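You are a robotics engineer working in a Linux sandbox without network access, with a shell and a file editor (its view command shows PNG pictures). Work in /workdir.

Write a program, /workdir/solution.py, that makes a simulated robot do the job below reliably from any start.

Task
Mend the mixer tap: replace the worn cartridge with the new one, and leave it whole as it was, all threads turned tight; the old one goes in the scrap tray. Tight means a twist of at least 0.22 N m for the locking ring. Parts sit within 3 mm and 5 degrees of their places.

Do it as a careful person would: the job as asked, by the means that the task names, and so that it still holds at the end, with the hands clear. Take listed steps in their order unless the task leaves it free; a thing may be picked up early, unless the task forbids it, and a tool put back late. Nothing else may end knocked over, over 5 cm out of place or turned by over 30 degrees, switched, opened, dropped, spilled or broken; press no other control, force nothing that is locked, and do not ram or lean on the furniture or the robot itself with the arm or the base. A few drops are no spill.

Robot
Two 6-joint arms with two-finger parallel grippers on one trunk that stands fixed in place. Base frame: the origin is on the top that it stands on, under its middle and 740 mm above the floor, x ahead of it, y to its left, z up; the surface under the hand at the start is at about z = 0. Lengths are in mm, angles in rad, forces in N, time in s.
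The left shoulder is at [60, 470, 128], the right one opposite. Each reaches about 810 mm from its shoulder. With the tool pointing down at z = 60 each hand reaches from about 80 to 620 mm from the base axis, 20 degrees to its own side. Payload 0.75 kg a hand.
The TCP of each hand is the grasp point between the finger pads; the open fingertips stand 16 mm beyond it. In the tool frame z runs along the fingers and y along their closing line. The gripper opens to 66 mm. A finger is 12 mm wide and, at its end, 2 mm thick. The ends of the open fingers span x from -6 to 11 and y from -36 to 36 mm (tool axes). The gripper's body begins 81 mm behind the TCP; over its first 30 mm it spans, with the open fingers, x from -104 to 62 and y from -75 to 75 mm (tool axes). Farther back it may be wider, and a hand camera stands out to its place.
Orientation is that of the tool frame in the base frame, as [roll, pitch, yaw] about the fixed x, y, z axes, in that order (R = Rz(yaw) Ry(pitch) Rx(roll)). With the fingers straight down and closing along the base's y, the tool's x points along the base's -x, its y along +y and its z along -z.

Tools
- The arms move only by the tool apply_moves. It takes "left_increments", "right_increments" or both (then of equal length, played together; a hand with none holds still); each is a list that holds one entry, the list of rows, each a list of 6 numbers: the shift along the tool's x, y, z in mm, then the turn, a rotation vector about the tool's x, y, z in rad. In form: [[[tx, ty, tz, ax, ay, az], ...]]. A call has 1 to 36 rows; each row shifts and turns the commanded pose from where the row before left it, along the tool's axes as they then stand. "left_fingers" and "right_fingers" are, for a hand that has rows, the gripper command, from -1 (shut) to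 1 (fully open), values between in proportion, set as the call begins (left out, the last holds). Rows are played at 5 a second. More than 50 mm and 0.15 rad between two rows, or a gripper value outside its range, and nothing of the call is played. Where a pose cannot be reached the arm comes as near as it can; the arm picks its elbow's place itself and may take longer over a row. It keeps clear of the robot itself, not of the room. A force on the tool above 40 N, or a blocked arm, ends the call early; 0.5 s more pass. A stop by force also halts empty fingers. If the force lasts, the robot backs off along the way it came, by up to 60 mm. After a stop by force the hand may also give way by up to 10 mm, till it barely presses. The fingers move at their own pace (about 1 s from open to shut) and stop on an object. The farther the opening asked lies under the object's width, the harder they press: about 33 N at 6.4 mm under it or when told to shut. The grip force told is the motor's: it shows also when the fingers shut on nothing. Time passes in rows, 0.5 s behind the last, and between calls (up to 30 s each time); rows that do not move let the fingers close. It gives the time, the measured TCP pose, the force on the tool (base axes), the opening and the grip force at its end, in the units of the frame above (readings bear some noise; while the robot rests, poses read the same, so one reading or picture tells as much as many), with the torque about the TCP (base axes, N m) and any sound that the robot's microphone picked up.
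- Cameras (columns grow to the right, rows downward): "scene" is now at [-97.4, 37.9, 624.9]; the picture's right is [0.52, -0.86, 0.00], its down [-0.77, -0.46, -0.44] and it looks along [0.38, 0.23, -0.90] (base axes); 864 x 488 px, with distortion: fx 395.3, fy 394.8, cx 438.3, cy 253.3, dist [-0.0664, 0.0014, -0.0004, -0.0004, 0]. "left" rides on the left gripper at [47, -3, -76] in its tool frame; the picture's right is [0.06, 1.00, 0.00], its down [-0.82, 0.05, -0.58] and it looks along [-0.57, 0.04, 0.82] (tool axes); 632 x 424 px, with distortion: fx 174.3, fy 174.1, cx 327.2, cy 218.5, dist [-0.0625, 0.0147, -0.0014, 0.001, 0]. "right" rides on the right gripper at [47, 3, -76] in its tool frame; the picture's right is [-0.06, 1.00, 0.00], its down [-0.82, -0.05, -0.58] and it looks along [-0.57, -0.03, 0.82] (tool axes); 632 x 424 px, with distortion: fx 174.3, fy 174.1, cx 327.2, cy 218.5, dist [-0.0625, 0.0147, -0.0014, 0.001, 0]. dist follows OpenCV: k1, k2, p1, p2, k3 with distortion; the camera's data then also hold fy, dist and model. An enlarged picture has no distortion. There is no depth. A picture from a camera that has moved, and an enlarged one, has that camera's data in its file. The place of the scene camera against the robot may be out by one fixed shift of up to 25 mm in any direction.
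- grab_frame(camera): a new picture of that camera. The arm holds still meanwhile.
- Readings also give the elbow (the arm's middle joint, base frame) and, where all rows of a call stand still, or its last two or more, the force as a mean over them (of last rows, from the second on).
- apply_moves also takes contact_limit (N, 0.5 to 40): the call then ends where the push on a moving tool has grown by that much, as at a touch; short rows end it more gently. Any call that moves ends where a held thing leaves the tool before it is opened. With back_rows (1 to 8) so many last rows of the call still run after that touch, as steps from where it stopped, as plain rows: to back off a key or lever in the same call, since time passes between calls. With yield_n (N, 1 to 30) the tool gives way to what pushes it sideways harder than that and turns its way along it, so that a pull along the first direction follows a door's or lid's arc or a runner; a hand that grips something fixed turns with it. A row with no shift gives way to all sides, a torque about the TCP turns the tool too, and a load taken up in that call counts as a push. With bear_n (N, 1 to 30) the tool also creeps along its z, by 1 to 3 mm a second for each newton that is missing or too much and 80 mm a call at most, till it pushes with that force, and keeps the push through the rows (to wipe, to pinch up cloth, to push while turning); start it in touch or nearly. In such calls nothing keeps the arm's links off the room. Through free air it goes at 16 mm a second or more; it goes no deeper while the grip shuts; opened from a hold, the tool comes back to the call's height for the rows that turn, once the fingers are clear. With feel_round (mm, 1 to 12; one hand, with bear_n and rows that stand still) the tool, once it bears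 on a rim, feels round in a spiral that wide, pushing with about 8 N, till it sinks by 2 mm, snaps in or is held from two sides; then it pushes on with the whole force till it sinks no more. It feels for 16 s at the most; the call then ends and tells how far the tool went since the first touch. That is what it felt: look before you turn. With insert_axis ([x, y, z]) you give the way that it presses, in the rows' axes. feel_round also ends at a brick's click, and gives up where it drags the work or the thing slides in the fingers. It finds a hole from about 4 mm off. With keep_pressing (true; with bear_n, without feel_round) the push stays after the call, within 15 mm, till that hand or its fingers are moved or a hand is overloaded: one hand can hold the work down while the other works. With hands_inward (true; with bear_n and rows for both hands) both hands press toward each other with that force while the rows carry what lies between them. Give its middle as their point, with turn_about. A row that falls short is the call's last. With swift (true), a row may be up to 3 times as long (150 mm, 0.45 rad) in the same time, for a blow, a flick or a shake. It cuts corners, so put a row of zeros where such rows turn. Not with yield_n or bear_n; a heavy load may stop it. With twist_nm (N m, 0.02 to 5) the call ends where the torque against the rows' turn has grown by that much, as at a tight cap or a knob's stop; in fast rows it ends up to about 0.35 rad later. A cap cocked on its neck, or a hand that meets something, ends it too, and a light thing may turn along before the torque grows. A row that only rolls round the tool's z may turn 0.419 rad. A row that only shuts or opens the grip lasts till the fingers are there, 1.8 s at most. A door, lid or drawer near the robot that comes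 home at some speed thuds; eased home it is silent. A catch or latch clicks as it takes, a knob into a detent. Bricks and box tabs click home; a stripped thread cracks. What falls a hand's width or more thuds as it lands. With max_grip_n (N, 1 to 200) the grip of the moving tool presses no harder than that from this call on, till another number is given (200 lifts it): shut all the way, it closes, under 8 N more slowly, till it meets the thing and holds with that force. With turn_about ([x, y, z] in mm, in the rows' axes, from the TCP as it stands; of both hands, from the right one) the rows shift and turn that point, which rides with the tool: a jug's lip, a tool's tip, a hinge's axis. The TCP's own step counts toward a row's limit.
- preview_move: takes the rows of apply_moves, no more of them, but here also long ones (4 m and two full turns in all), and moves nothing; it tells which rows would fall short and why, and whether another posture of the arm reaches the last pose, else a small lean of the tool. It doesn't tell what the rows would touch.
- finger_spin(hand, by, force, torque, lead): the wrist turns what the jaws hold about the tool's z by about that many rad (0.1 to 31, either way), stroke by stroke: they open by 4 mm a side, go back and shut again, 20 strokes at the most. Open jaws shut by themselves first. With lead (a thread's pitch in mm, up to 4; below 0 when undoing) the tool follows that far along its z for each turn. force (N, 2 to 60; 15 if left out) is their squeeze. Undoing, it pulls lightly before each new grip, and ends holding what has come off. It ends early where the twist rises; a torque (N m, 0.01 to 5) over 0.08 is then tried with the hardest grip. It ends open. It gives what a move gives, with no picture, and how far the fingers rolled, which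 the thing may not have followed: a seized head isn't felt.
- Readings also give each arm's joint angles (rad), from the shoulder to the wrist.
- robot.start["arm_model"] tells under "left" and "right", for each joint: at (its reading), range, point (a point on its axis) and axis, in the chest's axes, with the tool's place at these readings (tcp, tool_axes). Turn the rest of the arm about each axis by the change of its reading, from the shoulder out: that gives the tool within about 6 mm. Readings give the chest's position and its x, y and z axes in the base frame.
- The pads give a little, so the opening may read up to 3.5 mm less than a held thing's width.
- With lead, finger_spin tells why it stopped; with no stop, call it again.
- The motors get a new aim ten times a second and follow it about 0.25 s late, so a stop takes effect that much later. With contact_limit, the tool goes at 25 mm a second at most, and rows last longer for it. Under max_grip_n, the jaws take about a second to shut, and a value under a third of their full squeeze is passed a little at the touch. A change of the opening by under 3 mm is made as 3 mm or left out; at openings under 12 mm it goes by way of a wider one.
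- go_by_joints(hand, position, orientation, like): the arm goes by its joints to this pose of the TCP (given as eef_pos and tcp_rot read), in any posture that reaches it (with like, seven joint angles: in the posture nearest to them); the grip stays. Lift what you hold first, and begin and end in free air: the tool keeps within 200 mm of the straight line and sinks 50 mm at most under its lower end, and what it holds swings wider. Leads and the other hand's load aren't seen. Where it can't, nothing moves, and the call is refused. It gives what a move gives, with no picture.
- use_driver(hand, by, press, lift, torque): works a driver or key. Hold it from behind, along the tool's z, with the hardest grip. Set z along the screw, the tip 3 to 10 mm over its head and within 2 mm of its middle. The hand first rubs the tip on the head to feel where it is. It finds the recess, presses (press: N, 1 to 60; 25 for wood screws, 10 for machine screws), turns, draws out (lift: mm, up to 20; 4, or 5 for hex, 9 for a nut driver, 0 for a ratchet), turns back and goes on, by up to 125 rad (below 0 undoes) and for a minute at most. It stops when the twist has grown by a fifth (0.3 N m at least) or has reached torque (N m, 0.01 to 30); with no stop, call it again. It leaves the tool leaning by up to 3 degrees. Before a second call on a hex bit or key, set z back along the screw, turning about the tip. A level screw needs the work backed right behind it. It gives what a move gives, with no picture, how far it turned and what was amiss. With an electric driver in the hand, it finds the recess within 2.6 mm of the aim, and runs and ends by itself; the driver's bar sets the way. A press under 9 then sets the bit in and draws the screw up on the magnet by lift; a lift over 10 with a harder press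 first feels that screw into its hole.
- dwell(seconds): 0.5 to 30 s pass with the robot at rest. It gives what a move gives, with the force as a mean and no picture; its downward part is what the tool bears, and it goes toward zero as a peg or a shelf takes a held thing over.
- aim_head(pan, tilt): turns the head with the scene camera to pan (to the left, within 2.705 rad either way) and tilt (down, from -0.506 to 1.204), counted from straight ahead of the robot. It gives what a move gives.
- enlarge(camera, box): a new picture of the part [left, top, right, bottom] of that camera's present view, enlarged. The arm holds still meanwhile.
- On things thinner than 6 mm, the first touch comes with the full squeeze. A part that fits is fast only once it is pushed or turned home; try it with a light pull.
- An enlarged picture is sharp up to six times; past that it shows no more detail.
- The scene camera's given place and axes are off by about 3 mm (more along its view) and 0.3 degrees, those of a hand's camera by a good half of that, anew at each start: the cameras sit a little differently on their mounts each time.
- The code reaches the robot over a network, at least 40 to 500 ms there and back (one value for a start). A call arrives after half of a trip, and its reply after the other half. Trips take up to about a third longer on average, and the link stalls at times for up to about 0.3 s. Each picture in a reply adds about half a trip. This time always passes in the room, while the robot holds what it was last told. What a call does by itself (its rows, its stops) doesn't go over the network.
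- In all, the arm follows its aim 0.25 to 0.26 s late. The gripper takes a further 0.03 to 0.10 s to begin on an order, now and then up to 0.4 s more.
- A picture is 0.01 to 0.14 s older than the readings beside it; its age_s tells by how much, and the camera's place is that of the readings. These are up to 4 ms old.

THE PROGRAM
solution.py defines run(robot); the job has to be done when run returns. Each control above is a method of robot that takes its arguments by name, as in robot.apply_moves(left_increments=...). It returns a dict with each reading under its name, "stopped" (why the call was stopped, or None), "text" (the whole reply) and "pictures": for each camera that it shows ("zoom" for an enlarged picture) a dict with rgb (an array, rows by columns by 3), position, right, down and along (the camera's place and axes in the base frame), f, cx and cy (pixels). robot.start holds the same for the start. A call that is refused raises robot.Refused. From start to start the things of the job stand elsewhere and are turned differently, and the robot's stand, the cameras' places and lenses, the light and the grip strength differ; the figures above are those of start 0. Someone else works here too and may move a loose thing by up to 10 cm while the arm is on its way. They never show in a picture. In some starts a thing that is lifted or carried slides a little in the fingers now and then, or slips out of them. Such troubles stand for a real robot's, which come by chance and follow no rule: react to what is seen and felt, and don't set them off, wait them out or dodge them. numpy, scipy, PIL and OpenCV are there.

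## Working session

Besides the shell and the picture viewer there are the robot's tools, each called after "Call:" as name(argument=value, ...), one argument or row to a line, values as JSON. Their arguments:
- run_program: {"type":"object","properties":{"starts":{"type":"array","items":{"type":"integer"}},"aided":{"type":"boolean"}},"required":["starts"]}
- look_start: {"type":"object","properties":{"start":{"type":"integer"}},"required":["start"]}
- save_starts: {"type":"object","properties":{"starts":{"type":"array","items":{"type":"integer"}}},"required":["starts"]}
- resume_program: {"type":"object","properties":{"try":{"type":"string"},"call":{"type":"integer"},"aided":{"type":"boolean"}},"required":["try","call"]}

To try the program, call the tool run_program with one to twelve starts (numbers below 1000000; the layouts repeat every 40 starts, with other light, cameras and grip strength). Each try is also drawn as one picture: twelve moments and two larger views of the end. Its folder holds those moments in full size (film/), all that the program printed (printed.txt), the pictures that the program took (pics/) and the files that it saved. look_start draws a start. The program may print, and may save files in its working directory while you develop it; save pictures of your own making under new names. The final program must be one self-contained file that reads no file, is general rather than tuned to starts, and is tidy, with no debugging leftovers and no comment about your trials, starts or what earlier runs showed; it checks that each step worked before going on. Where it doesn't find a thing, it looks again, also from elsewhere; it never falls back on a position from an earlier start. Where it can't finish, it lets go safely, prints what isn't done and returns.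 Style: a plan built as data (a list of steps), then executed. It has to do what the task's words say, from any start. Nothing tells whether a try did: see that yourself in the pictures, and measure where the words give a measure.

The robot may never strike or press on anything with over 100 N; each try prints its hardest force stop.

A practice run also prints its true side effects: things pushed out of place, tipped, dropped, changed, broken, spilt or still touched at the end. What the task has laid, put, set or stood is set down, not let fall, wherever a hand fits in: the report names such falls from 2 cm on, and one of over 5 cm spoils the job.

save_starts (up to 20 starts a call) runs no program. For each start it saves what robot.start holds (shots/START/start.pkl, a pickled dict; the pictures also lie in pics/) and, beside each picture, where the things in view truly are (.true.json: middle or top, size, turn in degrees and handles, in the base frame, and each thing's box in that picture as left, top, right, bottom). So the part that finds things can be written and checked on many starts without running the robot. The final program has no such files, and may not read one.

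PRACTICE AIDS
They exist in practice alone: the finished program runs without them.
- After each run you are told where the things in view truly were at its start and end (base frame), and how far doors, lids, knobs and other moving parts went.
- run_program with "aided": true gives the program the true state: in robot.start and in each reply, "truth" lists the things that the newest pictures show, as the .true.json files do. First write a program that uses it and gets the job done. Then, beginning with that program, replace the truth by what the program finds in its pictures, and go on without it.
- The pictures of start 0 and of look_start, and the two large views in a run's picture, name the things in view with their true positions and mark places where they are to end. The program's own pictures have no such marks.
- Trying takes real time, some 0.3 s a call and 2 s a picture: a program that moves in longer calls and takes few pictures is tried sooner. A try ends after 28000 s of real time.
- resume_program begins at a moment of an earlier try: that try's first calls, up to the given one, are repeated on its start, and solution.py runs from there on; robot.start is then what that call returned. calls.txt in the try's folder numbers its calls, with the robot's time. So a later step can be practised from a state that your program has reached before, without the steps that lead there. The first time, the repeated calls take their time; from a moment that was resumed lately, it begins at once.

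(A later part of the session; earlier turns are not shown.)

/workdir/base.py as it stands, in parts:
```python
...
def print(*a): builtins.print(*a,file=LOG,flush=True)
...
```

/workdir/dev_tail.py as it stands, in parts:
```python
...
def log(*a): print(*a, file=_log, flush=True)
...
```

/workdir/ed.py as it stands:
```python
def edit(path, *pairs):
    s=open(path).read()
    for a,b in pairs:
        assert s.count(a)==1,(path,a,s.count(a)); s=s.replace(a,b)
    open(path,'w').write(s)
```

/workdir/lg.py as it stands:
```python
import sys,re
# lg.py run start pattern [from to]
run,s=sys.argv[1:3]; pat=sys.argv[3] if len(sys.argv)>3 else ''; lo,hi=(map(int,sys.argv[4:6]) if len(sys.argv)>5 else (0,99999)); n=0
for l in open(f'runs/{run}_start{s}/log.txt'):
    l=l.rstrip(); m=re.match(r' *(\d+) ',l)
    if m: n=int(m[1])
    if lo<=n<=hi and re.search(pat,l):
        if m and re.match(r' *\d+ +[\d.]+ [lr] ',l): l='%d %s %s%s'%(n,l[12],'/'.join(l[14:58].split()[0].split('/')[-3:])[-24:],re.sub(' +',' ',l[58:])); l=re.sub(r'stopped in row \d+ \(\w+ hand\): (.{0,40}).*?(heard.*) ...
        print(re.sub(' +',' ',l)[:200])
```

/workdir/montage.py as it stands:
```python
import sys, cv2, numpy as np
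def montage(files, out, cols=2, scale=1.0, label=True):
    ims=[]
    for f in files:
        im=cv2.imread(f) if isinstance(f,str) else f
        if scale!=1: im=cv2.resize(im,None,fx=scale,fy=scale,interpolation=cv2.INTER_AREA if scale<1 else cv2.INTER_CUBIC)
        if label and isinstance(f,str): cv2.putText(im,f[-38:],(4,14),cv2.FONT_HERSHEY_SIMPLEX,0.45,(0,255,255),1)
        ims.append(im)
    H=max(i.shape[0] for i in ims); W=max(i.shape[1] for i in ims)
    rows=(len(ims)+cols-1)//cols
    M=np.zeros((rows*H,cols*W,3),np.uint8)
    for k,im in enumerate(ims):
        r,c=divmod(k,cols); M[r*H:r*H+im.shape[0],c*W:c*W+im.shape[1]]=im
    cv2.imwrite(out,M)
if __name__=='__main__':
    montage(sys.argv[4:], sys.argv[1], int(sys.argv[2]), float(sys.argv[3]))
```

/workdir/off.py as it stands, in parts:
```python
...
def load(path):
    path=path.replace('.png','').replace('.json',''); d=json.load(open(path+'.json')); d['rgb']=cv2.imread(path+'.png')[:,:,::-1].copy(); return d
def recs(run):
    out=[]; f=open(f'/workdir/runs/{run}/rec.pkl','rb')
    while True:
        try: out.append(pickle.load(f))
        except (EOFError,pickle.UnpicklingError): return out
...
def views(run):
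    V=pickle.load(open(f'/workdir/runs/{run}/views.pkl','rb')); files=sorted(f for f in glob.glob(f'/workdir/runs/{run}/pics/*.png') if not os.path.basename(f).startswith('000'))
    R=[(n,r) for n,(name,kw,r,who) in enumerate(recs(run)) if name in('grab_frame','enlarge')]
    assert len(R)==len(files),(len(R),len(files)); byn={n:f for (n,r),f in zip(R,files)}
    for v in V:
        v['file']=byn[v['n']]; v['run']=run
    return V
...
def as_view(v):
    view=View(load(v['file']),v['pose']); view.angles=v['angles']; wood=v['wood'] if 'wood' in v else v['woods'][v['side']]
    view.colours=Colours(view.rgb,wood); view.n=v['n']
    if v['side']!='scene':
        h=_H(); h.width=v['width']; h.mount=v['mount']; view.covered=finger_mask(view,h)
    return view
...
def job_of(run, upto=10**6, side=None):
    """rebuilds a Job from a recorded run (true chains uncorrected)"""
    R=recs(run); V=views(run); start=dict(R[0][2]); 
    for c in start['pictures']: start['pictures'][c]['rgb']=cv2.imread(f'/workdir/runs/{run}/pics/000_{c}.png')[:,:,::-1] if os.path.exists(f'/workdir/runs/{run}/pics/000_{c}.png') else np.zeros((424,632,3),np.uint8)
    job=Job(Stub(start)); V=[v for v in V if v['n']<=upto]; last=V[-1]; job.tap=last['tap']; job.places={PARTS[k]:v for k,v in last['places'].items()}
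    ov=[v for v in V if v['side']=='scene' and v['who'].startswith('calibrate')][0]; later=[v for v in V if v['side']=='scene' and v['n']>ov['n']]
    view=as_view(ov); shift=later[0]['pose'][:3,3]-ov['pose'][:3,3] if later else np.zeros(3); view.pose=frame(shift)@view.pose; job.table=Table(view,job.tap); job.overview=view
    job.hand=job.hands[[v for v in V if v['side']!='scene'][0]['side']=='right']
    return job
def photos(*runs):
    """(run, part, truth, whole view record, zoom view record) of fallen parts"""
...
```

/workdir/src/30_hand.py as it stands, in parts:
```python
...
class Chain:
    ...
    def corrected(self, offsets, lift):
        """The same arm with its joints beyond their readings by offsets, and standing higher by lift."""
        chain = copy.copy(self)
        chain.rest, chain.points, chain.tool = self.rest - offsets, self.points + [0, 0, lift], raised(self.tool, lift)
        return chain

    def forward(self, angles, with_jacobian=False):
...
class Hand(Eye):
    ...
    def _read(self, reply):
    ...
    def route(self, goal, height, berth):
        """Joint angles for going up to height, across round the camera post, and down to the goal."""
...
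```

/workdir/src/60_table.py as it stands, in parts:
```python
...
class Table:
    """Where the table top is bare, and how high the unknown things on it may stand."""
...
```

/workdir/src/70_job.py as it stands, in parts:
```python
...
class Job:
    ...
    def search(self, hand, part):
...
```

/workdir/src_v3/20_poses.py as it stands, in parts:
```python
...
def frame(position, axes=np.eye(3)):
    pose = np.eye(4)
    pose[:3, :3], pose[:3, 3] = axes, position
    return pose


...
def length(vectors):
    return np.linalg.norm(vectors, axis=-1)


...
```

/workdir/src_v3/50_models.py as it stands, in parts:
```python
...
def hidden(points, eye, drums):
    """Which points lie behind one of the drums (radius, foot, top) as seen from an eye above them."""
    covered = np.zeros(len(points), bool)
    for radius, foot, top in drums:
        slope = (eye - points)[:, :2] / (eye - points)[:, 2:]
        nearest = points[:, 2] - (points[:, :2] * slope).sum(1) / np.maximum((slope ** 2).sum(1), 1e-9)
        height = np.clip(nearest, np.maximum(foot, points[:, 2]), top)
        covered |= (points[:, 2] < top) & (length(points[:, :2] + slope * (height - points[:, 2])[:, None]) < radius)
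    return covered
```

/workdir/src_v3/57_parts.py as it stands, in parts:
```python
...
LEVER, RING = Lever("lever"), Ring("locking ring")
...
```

View /workdir/v/a.png

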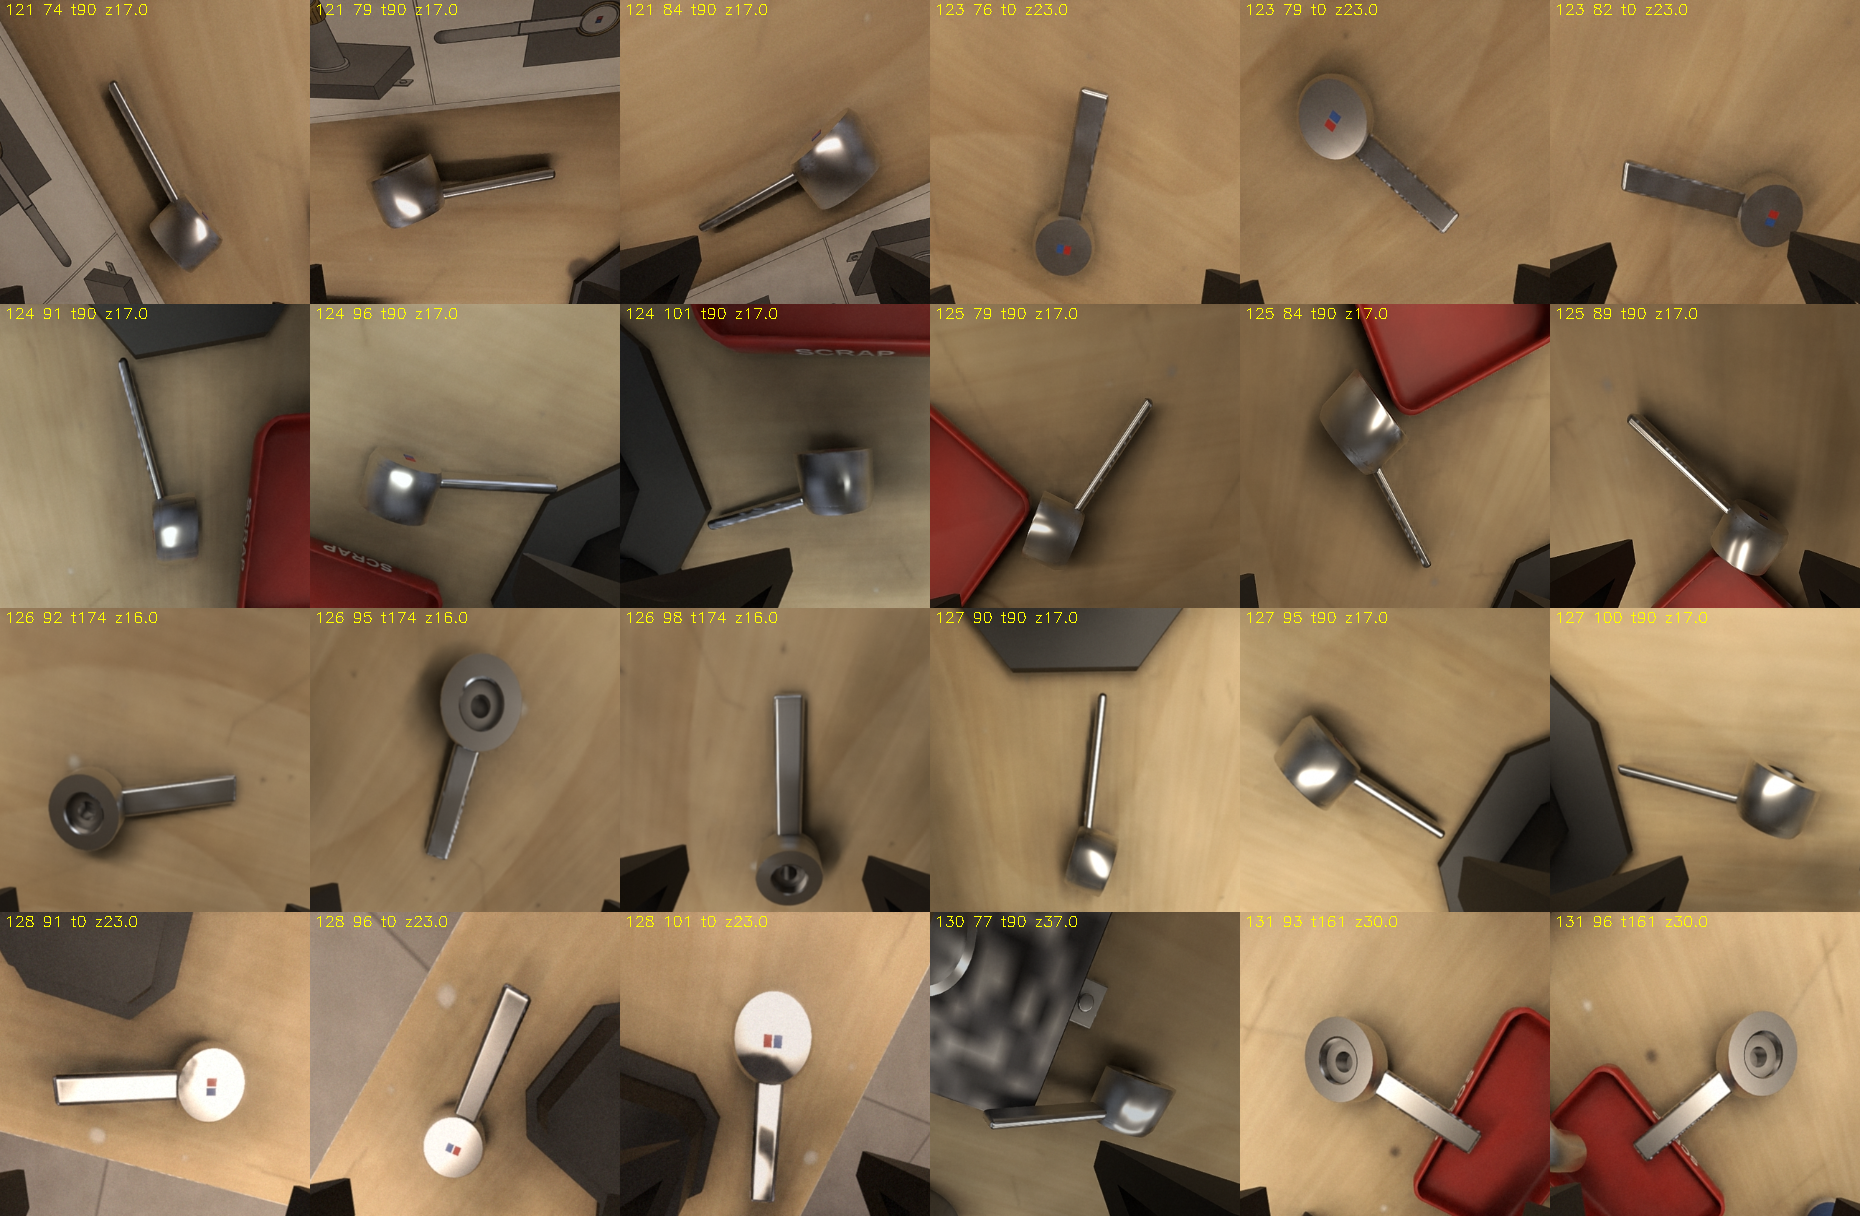

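```bash
cd /workdir; cat > t1.py <<'E'
from off import *
P=photos('023'); ims=[]; seen={}
for run,part,t,w,z in P:
    if part is not LEVER:
        k=(run,part.name); seen[k]=seen.get(k,0)+1
        if seen[k]>1 and t['centre'][2]<100: continue
        im=cv2.imread(z['file']); im=cv2.resize(im[40:384,144:488],(260,260)); cv2.putText(im,f"{run[-3:]} {z['n']} t{t['tilt']} z{t['centre'][2]}",(4,14),0,0.5,(0,255,255),1); ims.append(im)
print(len(P),len(ims)); montage(ims[:35],'v/a.png',7)
E
python3 t1.py; python3 lg.py 023 129 . 135 150 | cut -c1-260;  python3 lg.py 023 129 'TROUBLE|preview'| cut -c1-260; python3 lg.py 023 121 . 228 236 | cut -c1-200
```

```text
76 22
135 l take_off/unscrew/roll p -1.4 0.9 159.1 tilt 0.5 q6-0.93 F -4.0 18.0 -7.8 tw 0.03 w 52.9
136 l take_off/unscrew/roll p -1.2 0.5 160.5 tilt 0.4 q6 0.86 F -1.1 4.0 -3.5 tw-0.01 w 52.9
137 l take_off/unscrew/roll p -1.3 0.7 162.2 tilt 0.5 q6 2.65 F -1.9 9.4 -4.5 tw 0.01 w 52.9
138 l unscrew/move/follow p -1.2 0.8 172.6 tilt 0.7 q6 2.65 F -4.5 18.3 -9.0 tw-0.03 w 52.9
139 l take_off/move/follow p -0.9 1.3 213.5 tilt 0.4 q6 2.66 F -5.7 25.4 -12.3 tw 0.01 w 52.9
 140 picture left drop/fetch/take_off/check_hold
 140 MATCH drop/fetch/take_off/check_hold locking ring share 0.90 at [164.5 -31.1 190.3] off [-1.1 0.6 0.5] turn [-0.7 1. 0. ] held [-0. -0.3 23.2] (1.0 s)
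142 l drop/travel/follow p -5.4 -6.9 236.2 tilt 3.4 q6-0.65 F -1.7 5.4 -3.9 tw-0.08 w 52.5
143 l drop/fingers p -4.6 -6.7 239.4 tilt 3.3 q6-0.65 F -0.3 1.5 -0.6 tw-0.01 w 66.0
DROP locking ring [174.27 -34.33 0. ] 232.0 0.1
146 l drop/travel/follow p -7.1 -8.2 239.6 tilt 0.3 q6-0.01 F -3.1 11.3 -11.4 tw-0.07 w 66.0
 preview: left hand would fall short: row 3, 4, 5, 6, 7, 8, 9, 10, 11, 12, 13, 14, 15, 16, 19 (row 3: joint 3, 5 at its end (1 is at the shoulder); short by 29.0 mm and 0.052 rad; another posture of t
148 l withdraw/travel/follow p -0.2 -12.9 251.8 tilt 1.3 q6-0.01 F -4.4 13.2 -13.0 tw-0.06 w 66.0 out of reach
 148 TROUBLE photograph/finish/withdraw/travel: the left arm was stopped on its way (out of reach)
 preview: left hand would fall short: row 2, 3, 4, 5, 6, 7, 8, 9, 10, 11, 12, 13, 14, 15, 18 (row 2: joint 3, 5 at its end (1 is at the shoulder); short by 29.0 mm and 0.052 rad; another posture of th
150 l withdraw/travel/follow p 4.3 -11.4 267.5 tilt 2.6 q6-0.01 F -4.7 13.3 -16.3 tw-0.05 w 66.0 out of reach
 150 TROUBLE finish/withdraw/travel: the left arm was stopped on its way (out of reach)
 preview: left hand would fall short: row 3, 4, 5, 6, 7, 8, 9, 10, 11, 12, 13, 14, 15, 16, 19 (row 3: joint 3, 5 at its end (1 is at the shoulder); short by 29.0 mm and 0.052 rad; another posture of t
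 148 TROUBLE photograph/finish/withdraw/travel: the left arm was stopped on its way (out of reach)
 preview: left hand would fall short: row 2, 3, 4, 5, 6, 7, 8, 9, 10, 11, 12, 13, 14, 15, 18 (row 2: joint 3, 5 at its end (1 is at the shoulder); short by 29.0 mm and 0.052 rad; another posture of th
 150 TROUBLE finish/withdraw/travel: the left arm was stopped on its way (out of reach)
228 l pick/move/follow p 272.2 -40.5 90.0 tilt 0.5 q6-0.11 F 0.6 -1.7 1.0 tw 0.03 w 0.0 STOP the held thing left the tool; the comman 
 229 picture left drop/fetch/pick/check_hold
 229 MATCH drop/fetch/pick/check_hold new cartridge share 0.49 none (1.3 s)
230 l pick/check_hold/fingers p 273.0 -41.2 90.1 tilt 0.3 q6-0.11 F 3.5-10.4 -2.3 tw-0.03 w 0.0
 230 TROUBLE drop/fetch/pick/check_hold: the new cartridge slipped out
231 l free_hands/fingers p 273.5 -41.4 90.4 tilt 0.3 q6-0.11 F -2.8 5.4 -5.7 tw-0.06 w 0.0
232 l free_hands/press p 274.8 -42.8 89.6 tilt 0.9 q6-0.12 F 5.3-15.5 -0.9 tw-0.03 w 0.0
233 l free_hands/fingers p 276.1 -44.3 89.2 tilt 1.7 q6-0.12 F 8.2-21.5 0.9 tw-0.02 w 19.9
234 l free_hands/move/follow p 277.7 -40.2 225.2 tilt 8.2 q6-0.12 F -1.2 1.8 -5.4 tw-0.08 w 19.9
236 l withdraw/travel/follow p 298.8 442.3 326.3 tilt 1.9 q6 0.03 F 1.9 -2.1 -1.4 tw-0.04 w 19.9
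```

View /workdir/v/a.png

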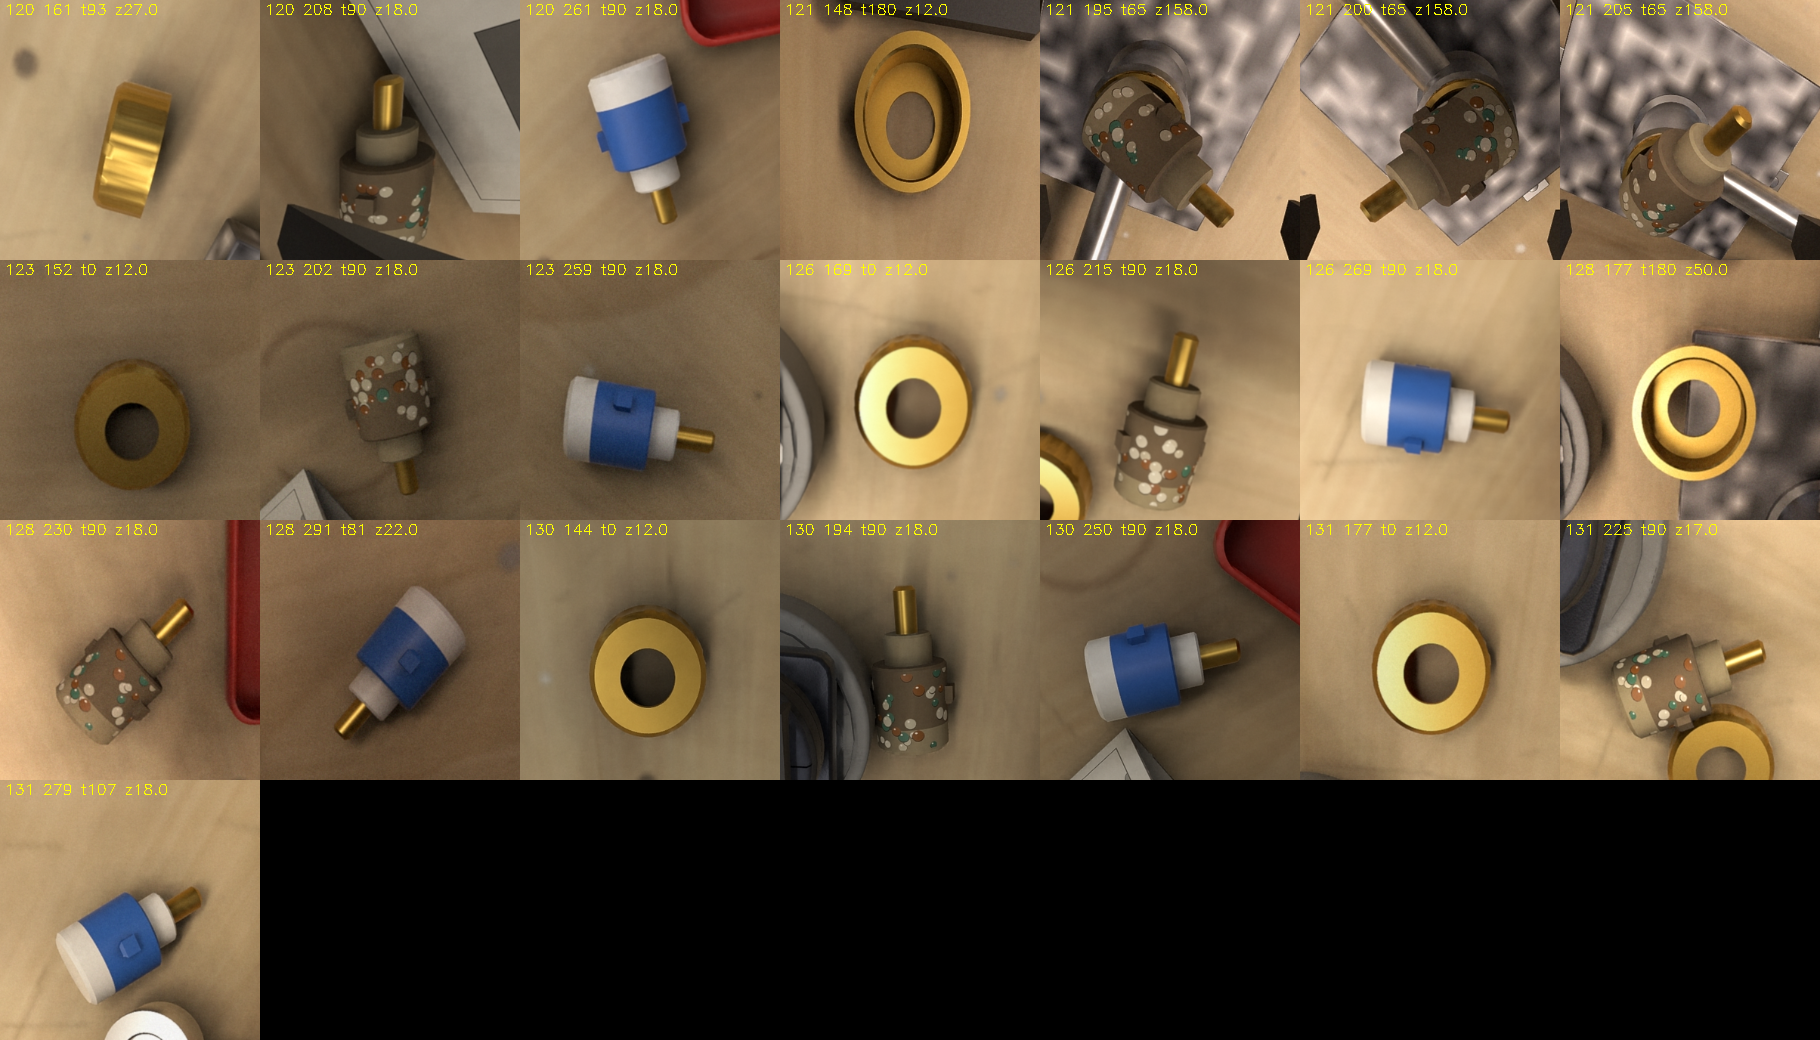

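```bash
cd /workdir; grep CAL runs/023_start129/log.txt; python3 - <<'E'
from off import *
R=recs('023_start129')
for i in (146,147,148): print(R[i][0],R[i][2]['text'][:900],'\n')
job=job_of('023_start129'); h=job.hands[0]; h._read(R[146][2]); print(h.angles)
import re
cal=[l for l in open('runs/023_start129/log.txt') if l.startswith('CAL')][-1]; dq=np.radians([float(x) for x in re.search(r'dq \[(.*?)\]',cal)[1].split()]); h.true=h.chain.corrected(np.r_[0,dq],2)
for b in (170,230):
  for a in h.route(h.home,242,b)[:8]: print(b,a,h.chain.forward(a)[:3,3])
print(np.array(R[147][1]['left_increments'][0])[:6])
E
```

```text
CAL dq [ 0.1   0.2   1.02 -0.06  0.35] mount [-0.65 -0.76 -0.04] [-0.03  0.02  0.02] lift -0.2 tap [165.66 -30.01] 89.7 agree 4 4
apply_moves clock: 247.1
left_eef_pos: [176.6, -36.2, 241.6]
left_tcp_rot: [3.126, 0.01, 1.793]
left_force: [-3.1, 11.3, -11.4]
left_torque: [0.31, -0.01, 0.08]
left_gripper_width: 66.0
left_gripper_force: 0.1
left_joint angles: [1.351, 0.888, 0.0, 0.079, -0.017, 2.164, -0.01]
left_elbow: [119.0, 206.1, 271.1]
right_eef_pos: [300.4, -470.4, 326.0]
right_tcp_rot: [-3.138, -0.007, -3.142]
right_force: [0.0, -0.2, -0.2]
right_torque: [0.02, -0.01, 0.0]
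right_gripper_width: 66.0
right_gripper_force: 0.1
right_joint angles: [0.002, -0.337, 0.0, 1.585, -0.003, 1.899, 0.0]
right_elbow: [16.9, -470.0, 430.9]
left joints allow a turn about the tool's z of: [2.967, -2.967]
chest position: [-0.1, -0.0, 128.0]
chest axes: [[1.0, 0.0, 0.0], [0.0, 1.0, 0.0], [0.0, 0.0, 1.0]]
head pan, tilt: [0.098, 1.121] 

preview_move left hand would fall short: row 3, 4, 5, 6, 7, 8, 9, 10, 11, 12, 13, 14, 15, 16, 19 (row 3: joint 3, 5 at its end (1 is at the shoulder); short by 29.0 mm and 0.052 rad; another posture of the arm reaches the last pose) 

apply_moves clock: 249.2
left_eef_pos: [181.3, -29.3, 253.7]
left_tcp_rot: [3.127, 0.026, 1.801]
left_force: [-4.4, 13.2, -13.0]
left_torque: [-0.05, -0.13, 0.06]
left_gripper_width: 66.0
left_gripper_force: 0.1
left_joint angles: [1.337, 0.885, 0.0, 0.038, -0.017, 2.194, -0.014]
left_elbow: [121.9, 208.1, 271.9]
left hand out of reach, approached as far as the arm can: row 3 (row 3: joint 3, 5 at its end (1 is at the shoulder); short by 30.0 mm and 0.07 rad)
right_eef_pos: [300.4, -470.4, 326.0]
right_tcp_rot: [-3.138, -0.007, -3.142]
right_force: [0.3, -0.1, -0.4]
right_torque: [0.05, 0.0, -0.02]
right_gripper_width: 66.0
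right_gripper_force: 0.0
right_joint angles: [0.002, -0.337, 0.0, 1.585, -0.003, 1.899, 0.0]
right_elbow: [16.9, -470.0, 430.9]
left joints allow a turn about the tool's z of: [2.967, -2.967]
chest position: [-0.1, -0.0, 128.0]
chest axes: [[1.0, 0.0, 0.0], [0.0, 1.0, 0.0], [0.0, 
Traceback (most recent call last):
  File "<stdin>", line 4, in <module>
  File "/workdir/off.py", line 52, in job_of
    view=as_view(ov); shift=later[0]['pose'][:3,3]-ov['pose'][:3,3] if later else np.zeros(3); view.pose=frame(shift)@view.pose; job.table=Table(view,job.tap); job.overview=view
                                                                                                                                           ~~~~~^^^^^^^^^^^^^^
  File "/workdir/src/60_table.py", line 33, in __init__
    self.update(views)
    ~~~~~~~~~~~^^^^^^^
  File "/workdir/src/60_table.py", line 51, in update
    arm = cv2.dilate(cv2.erode(self._seen(views, "dark", "grey"), np.ones((13, 13))), np.ones((25, 25)))
                               ~~~~~~~~~~^^^^^^^^^^^^^^^^^^^^^^^
  File "/workdir/src/60_table.py", line 46, in _seen
    maps = [self.plan.map(view, getattr(view.colours, colour)) for view, colour in product(views, colours)]
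                                                                                   ~~~~~~~^^^^^^^^^^^^^^^^
TypeError: 'View' object is not iterable
```

```bash
cd /workdir; python3 - <<'E'
from ed import edit
edit('off.py',('''    ov=[v for v in V if v['side']=='scene' and v['who'].startswith('calibrate')][0]; later=[v for v in V if v['side']=='scene' and v['n']>ov['n']]
    view=as_view(ov); shift=later[0]['pose'][:3,3]-ov['pose'][:3,3] if later else np.zeros(3); view.pose=frame(shift)@view.pose; job.table=Table(view,job.tap); job.overview=view
''','''    ov=[v for v in V if v['side']=='scene' and v['who'].startswith('calibrate')]; later=[v for v in views(run) if v['side']=='scene' and v['n']>ov[-1]['n']]
    shift=later[0]['pose'][:3,3]-load(later[0]['file'])['position'] if later else np.zeros(3); ov=[as_view(v) for v in ov][::-1]
    for view in ov: view.pose=frame(shift)@view.pose
    job.table=Table(ov,job.tap)
'''))
E
python3 - <<'E'
from off import *
R=recs('023_start129')
job=job_of('023_start129'); h=job.hands[0]
for i in (139,142,143,146): h._read(R[i][2]); print(h.angles,R[i][2]['left_joint angles'],R[i][2]['left_eef_pos'])
import re
cal=[l for l in open('runs/023_start129/log.txt') if l.startswith('CAL')][-1]; dq=np.radians([float(x) for x in re.search(r'dq \[(.*?)\]',cal)[1].split()]); h.true=h.chain.corrected(np.r_[0,dq],0)
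for b in (170,):
  for a in h.route(h.home,242,b)[:8]: print(b,a,h.chain.forward(a)[:3,3])
print(np.array(R[147][1]['left_increments'][0])[:6]); print(R[145][0],R[145][2]['text'][:300]); print(np.array(R[146][1]['left_increments'][0]))
E
```

```text
[ 1.36  0.6   0.72 -0.01  1.81  2.66] [1.363, 0.606, 0.0, 0.714, -0.01, 1.813, 2.656] [167.7, -30.3, 215.6]
[ 1.33  0.81  0.25  0.05  2.09 -0.65] [1.33, 0.81, 0.0, 0.253, 0.045, 2.093, -0.646] [175.5, -34.6, 238.0]
[ 1.33  0.83  0.21  0.05  2.12 -0.65] [1.33, 0.826, 0.0, 0.209, 0.047, 2.117, -0.649] [175.5, -33.8, 241.2]
[ 1.35  0.88  0.09 -0.02  2.16 -0.01] [1.351, 0.888, 0.0, 0.079, -0.017, 2.164, -0.01] [176.6, -36.2, 241.6]
170 [ 1.35  0.74  0.37 -0.02  2.01 -0.01] [176.88 -36.25 243.88]
170 [ 1.35  0.76  0.33 -0.02  2.04 -0.01] [176.71 -36.29 243.87]
170 [ 1.32  0.56  0.68 -0.02  1.9  -0.  ] [184.32  -8.4  248.82]
170 [ 1.29  0.43  0.88 -0.02  1.83  0.01] [191.81  19.55 253.74]
170 [ 1.26  0.32  1.03 -0.02  1.78  0.01] [199.26  47.53 258.65]
170 [ 1.22  0.23  1.16 -0.02  1.76  0.02] [206.67  75.54 263.55]
170 [ 1.18  0.14  1.26 -0.02  1.74  0.03] [214.06 103.56 268.46]
170 [ 1.13  0.06  1.34 -0.02  1.73  0.04] [221.43 131.61 273.36]
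[[-0.5  -1.07 -8.75 -0.   -0.02  0.01]
 [ 0.05 -0.16  0.03  0.   -0.01  0.  ]
 [25.61 14.42 -4.73 -0.    0.03 -0.04]
 [25.12 14.08 -4.03 -0.    0.   -0.04]
 [24.5  14.99 -4.12 -0.    0.   -0.04]
 [23.82 15.97 -4.18 -0.    0.   -0.05]]
preview_move every row is in reach
[[  2.52  -2.23 -14.36  -0.03  -0.04  -0.  ]
 [ -3.31   1.85  16.96  -0.02   0.06  -0.  ]
 [  2.47   0.43  -7.44  -0.01  -0.01  -0.14]
 [  0.16   0.36   0.02  -0.     0.    -0.13]
 [  0.11   0.38   0.02  -0.     0.    -0.13]
 [ -0.13   0.44   0.52   0.     0.    -0.13]
 [  0.21   0.38  -0.48  -0.    -0.    -0.13]
 [  0.36  -0.45  -0.89   0.    -0.     0.  ]]
```

```bash
cd /workdir; python3 - <<'E'
from ed import edit
edit('src/50_models.py',
('''    """Which points lie behind one of the drums (radius, foot, top) as seen from an eye above them."""
    covered = np.zeros(len(points), bool)
    for radius, foot, top in drums:
        slope = (eye - points)[:, :2] / (eye - points)[:, 2:]
        nearest = points[:, 2] - (points[:, :2] * slope).sum(1) / np.maximum((slope ** 2).sum(1), 1e-9)
        height = np.clip(nearest, np.maximum(foot, points[:, 2]), top)
        covered |= (points[:, 2] < top) & (length(points[:, :2] + slope * (height - points[:, 2])[:, None]) < radius)
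    return covered
''','''    """Which points lie behind one of the drums (radius, foot, top) as seen from an eye."""
    rays, covered = eye - points + 1e-6, np.zeros(len(points), bool)
    nearest = -(points[:, :2] * rays[:, :2]).sum(1) / (rays[:, :2] ** 2).sum(1)
    for radius, *ends in drums:
        enters, leaves = np.sort((np.array(ends)[:, None] - points[:, 2]) / rays[:, 2], axis=0)
        share = np.clip(nearest, np.maximum(enters, 0), leaves)
        covered |= (leaves > 0) & (length(points[:, :2] + rays[:, :2] * share[:, None]) < radius)
    return covered
'''))
E
cat > t1.py <<'E'
from off import *
P=photos('023'); ims=[]
for run,part,t,w,z in P:
    if (run[-3:],z['n']) in (('127',95),('127',100),('124',96),('126',95),('121',148),('120',161),('126',269),('125',79),('131',93)):
        im=cv2.imread(z['file']); im=cv2.resize(im[:,100:532],None,fx=1.45,fy=1.45,interpolation=cv2.INTER_CUBIC); cv2.putText(im,f"{run[-3:]} {z['n']} t{t['tilt']} z{t['centre'][2]}",(4,14),0,0.5,(0,255,255),1); ims.append(im)
montage(ims,'v/a.png',3)
E
python3 t1.py
```

```text
(no output)
```

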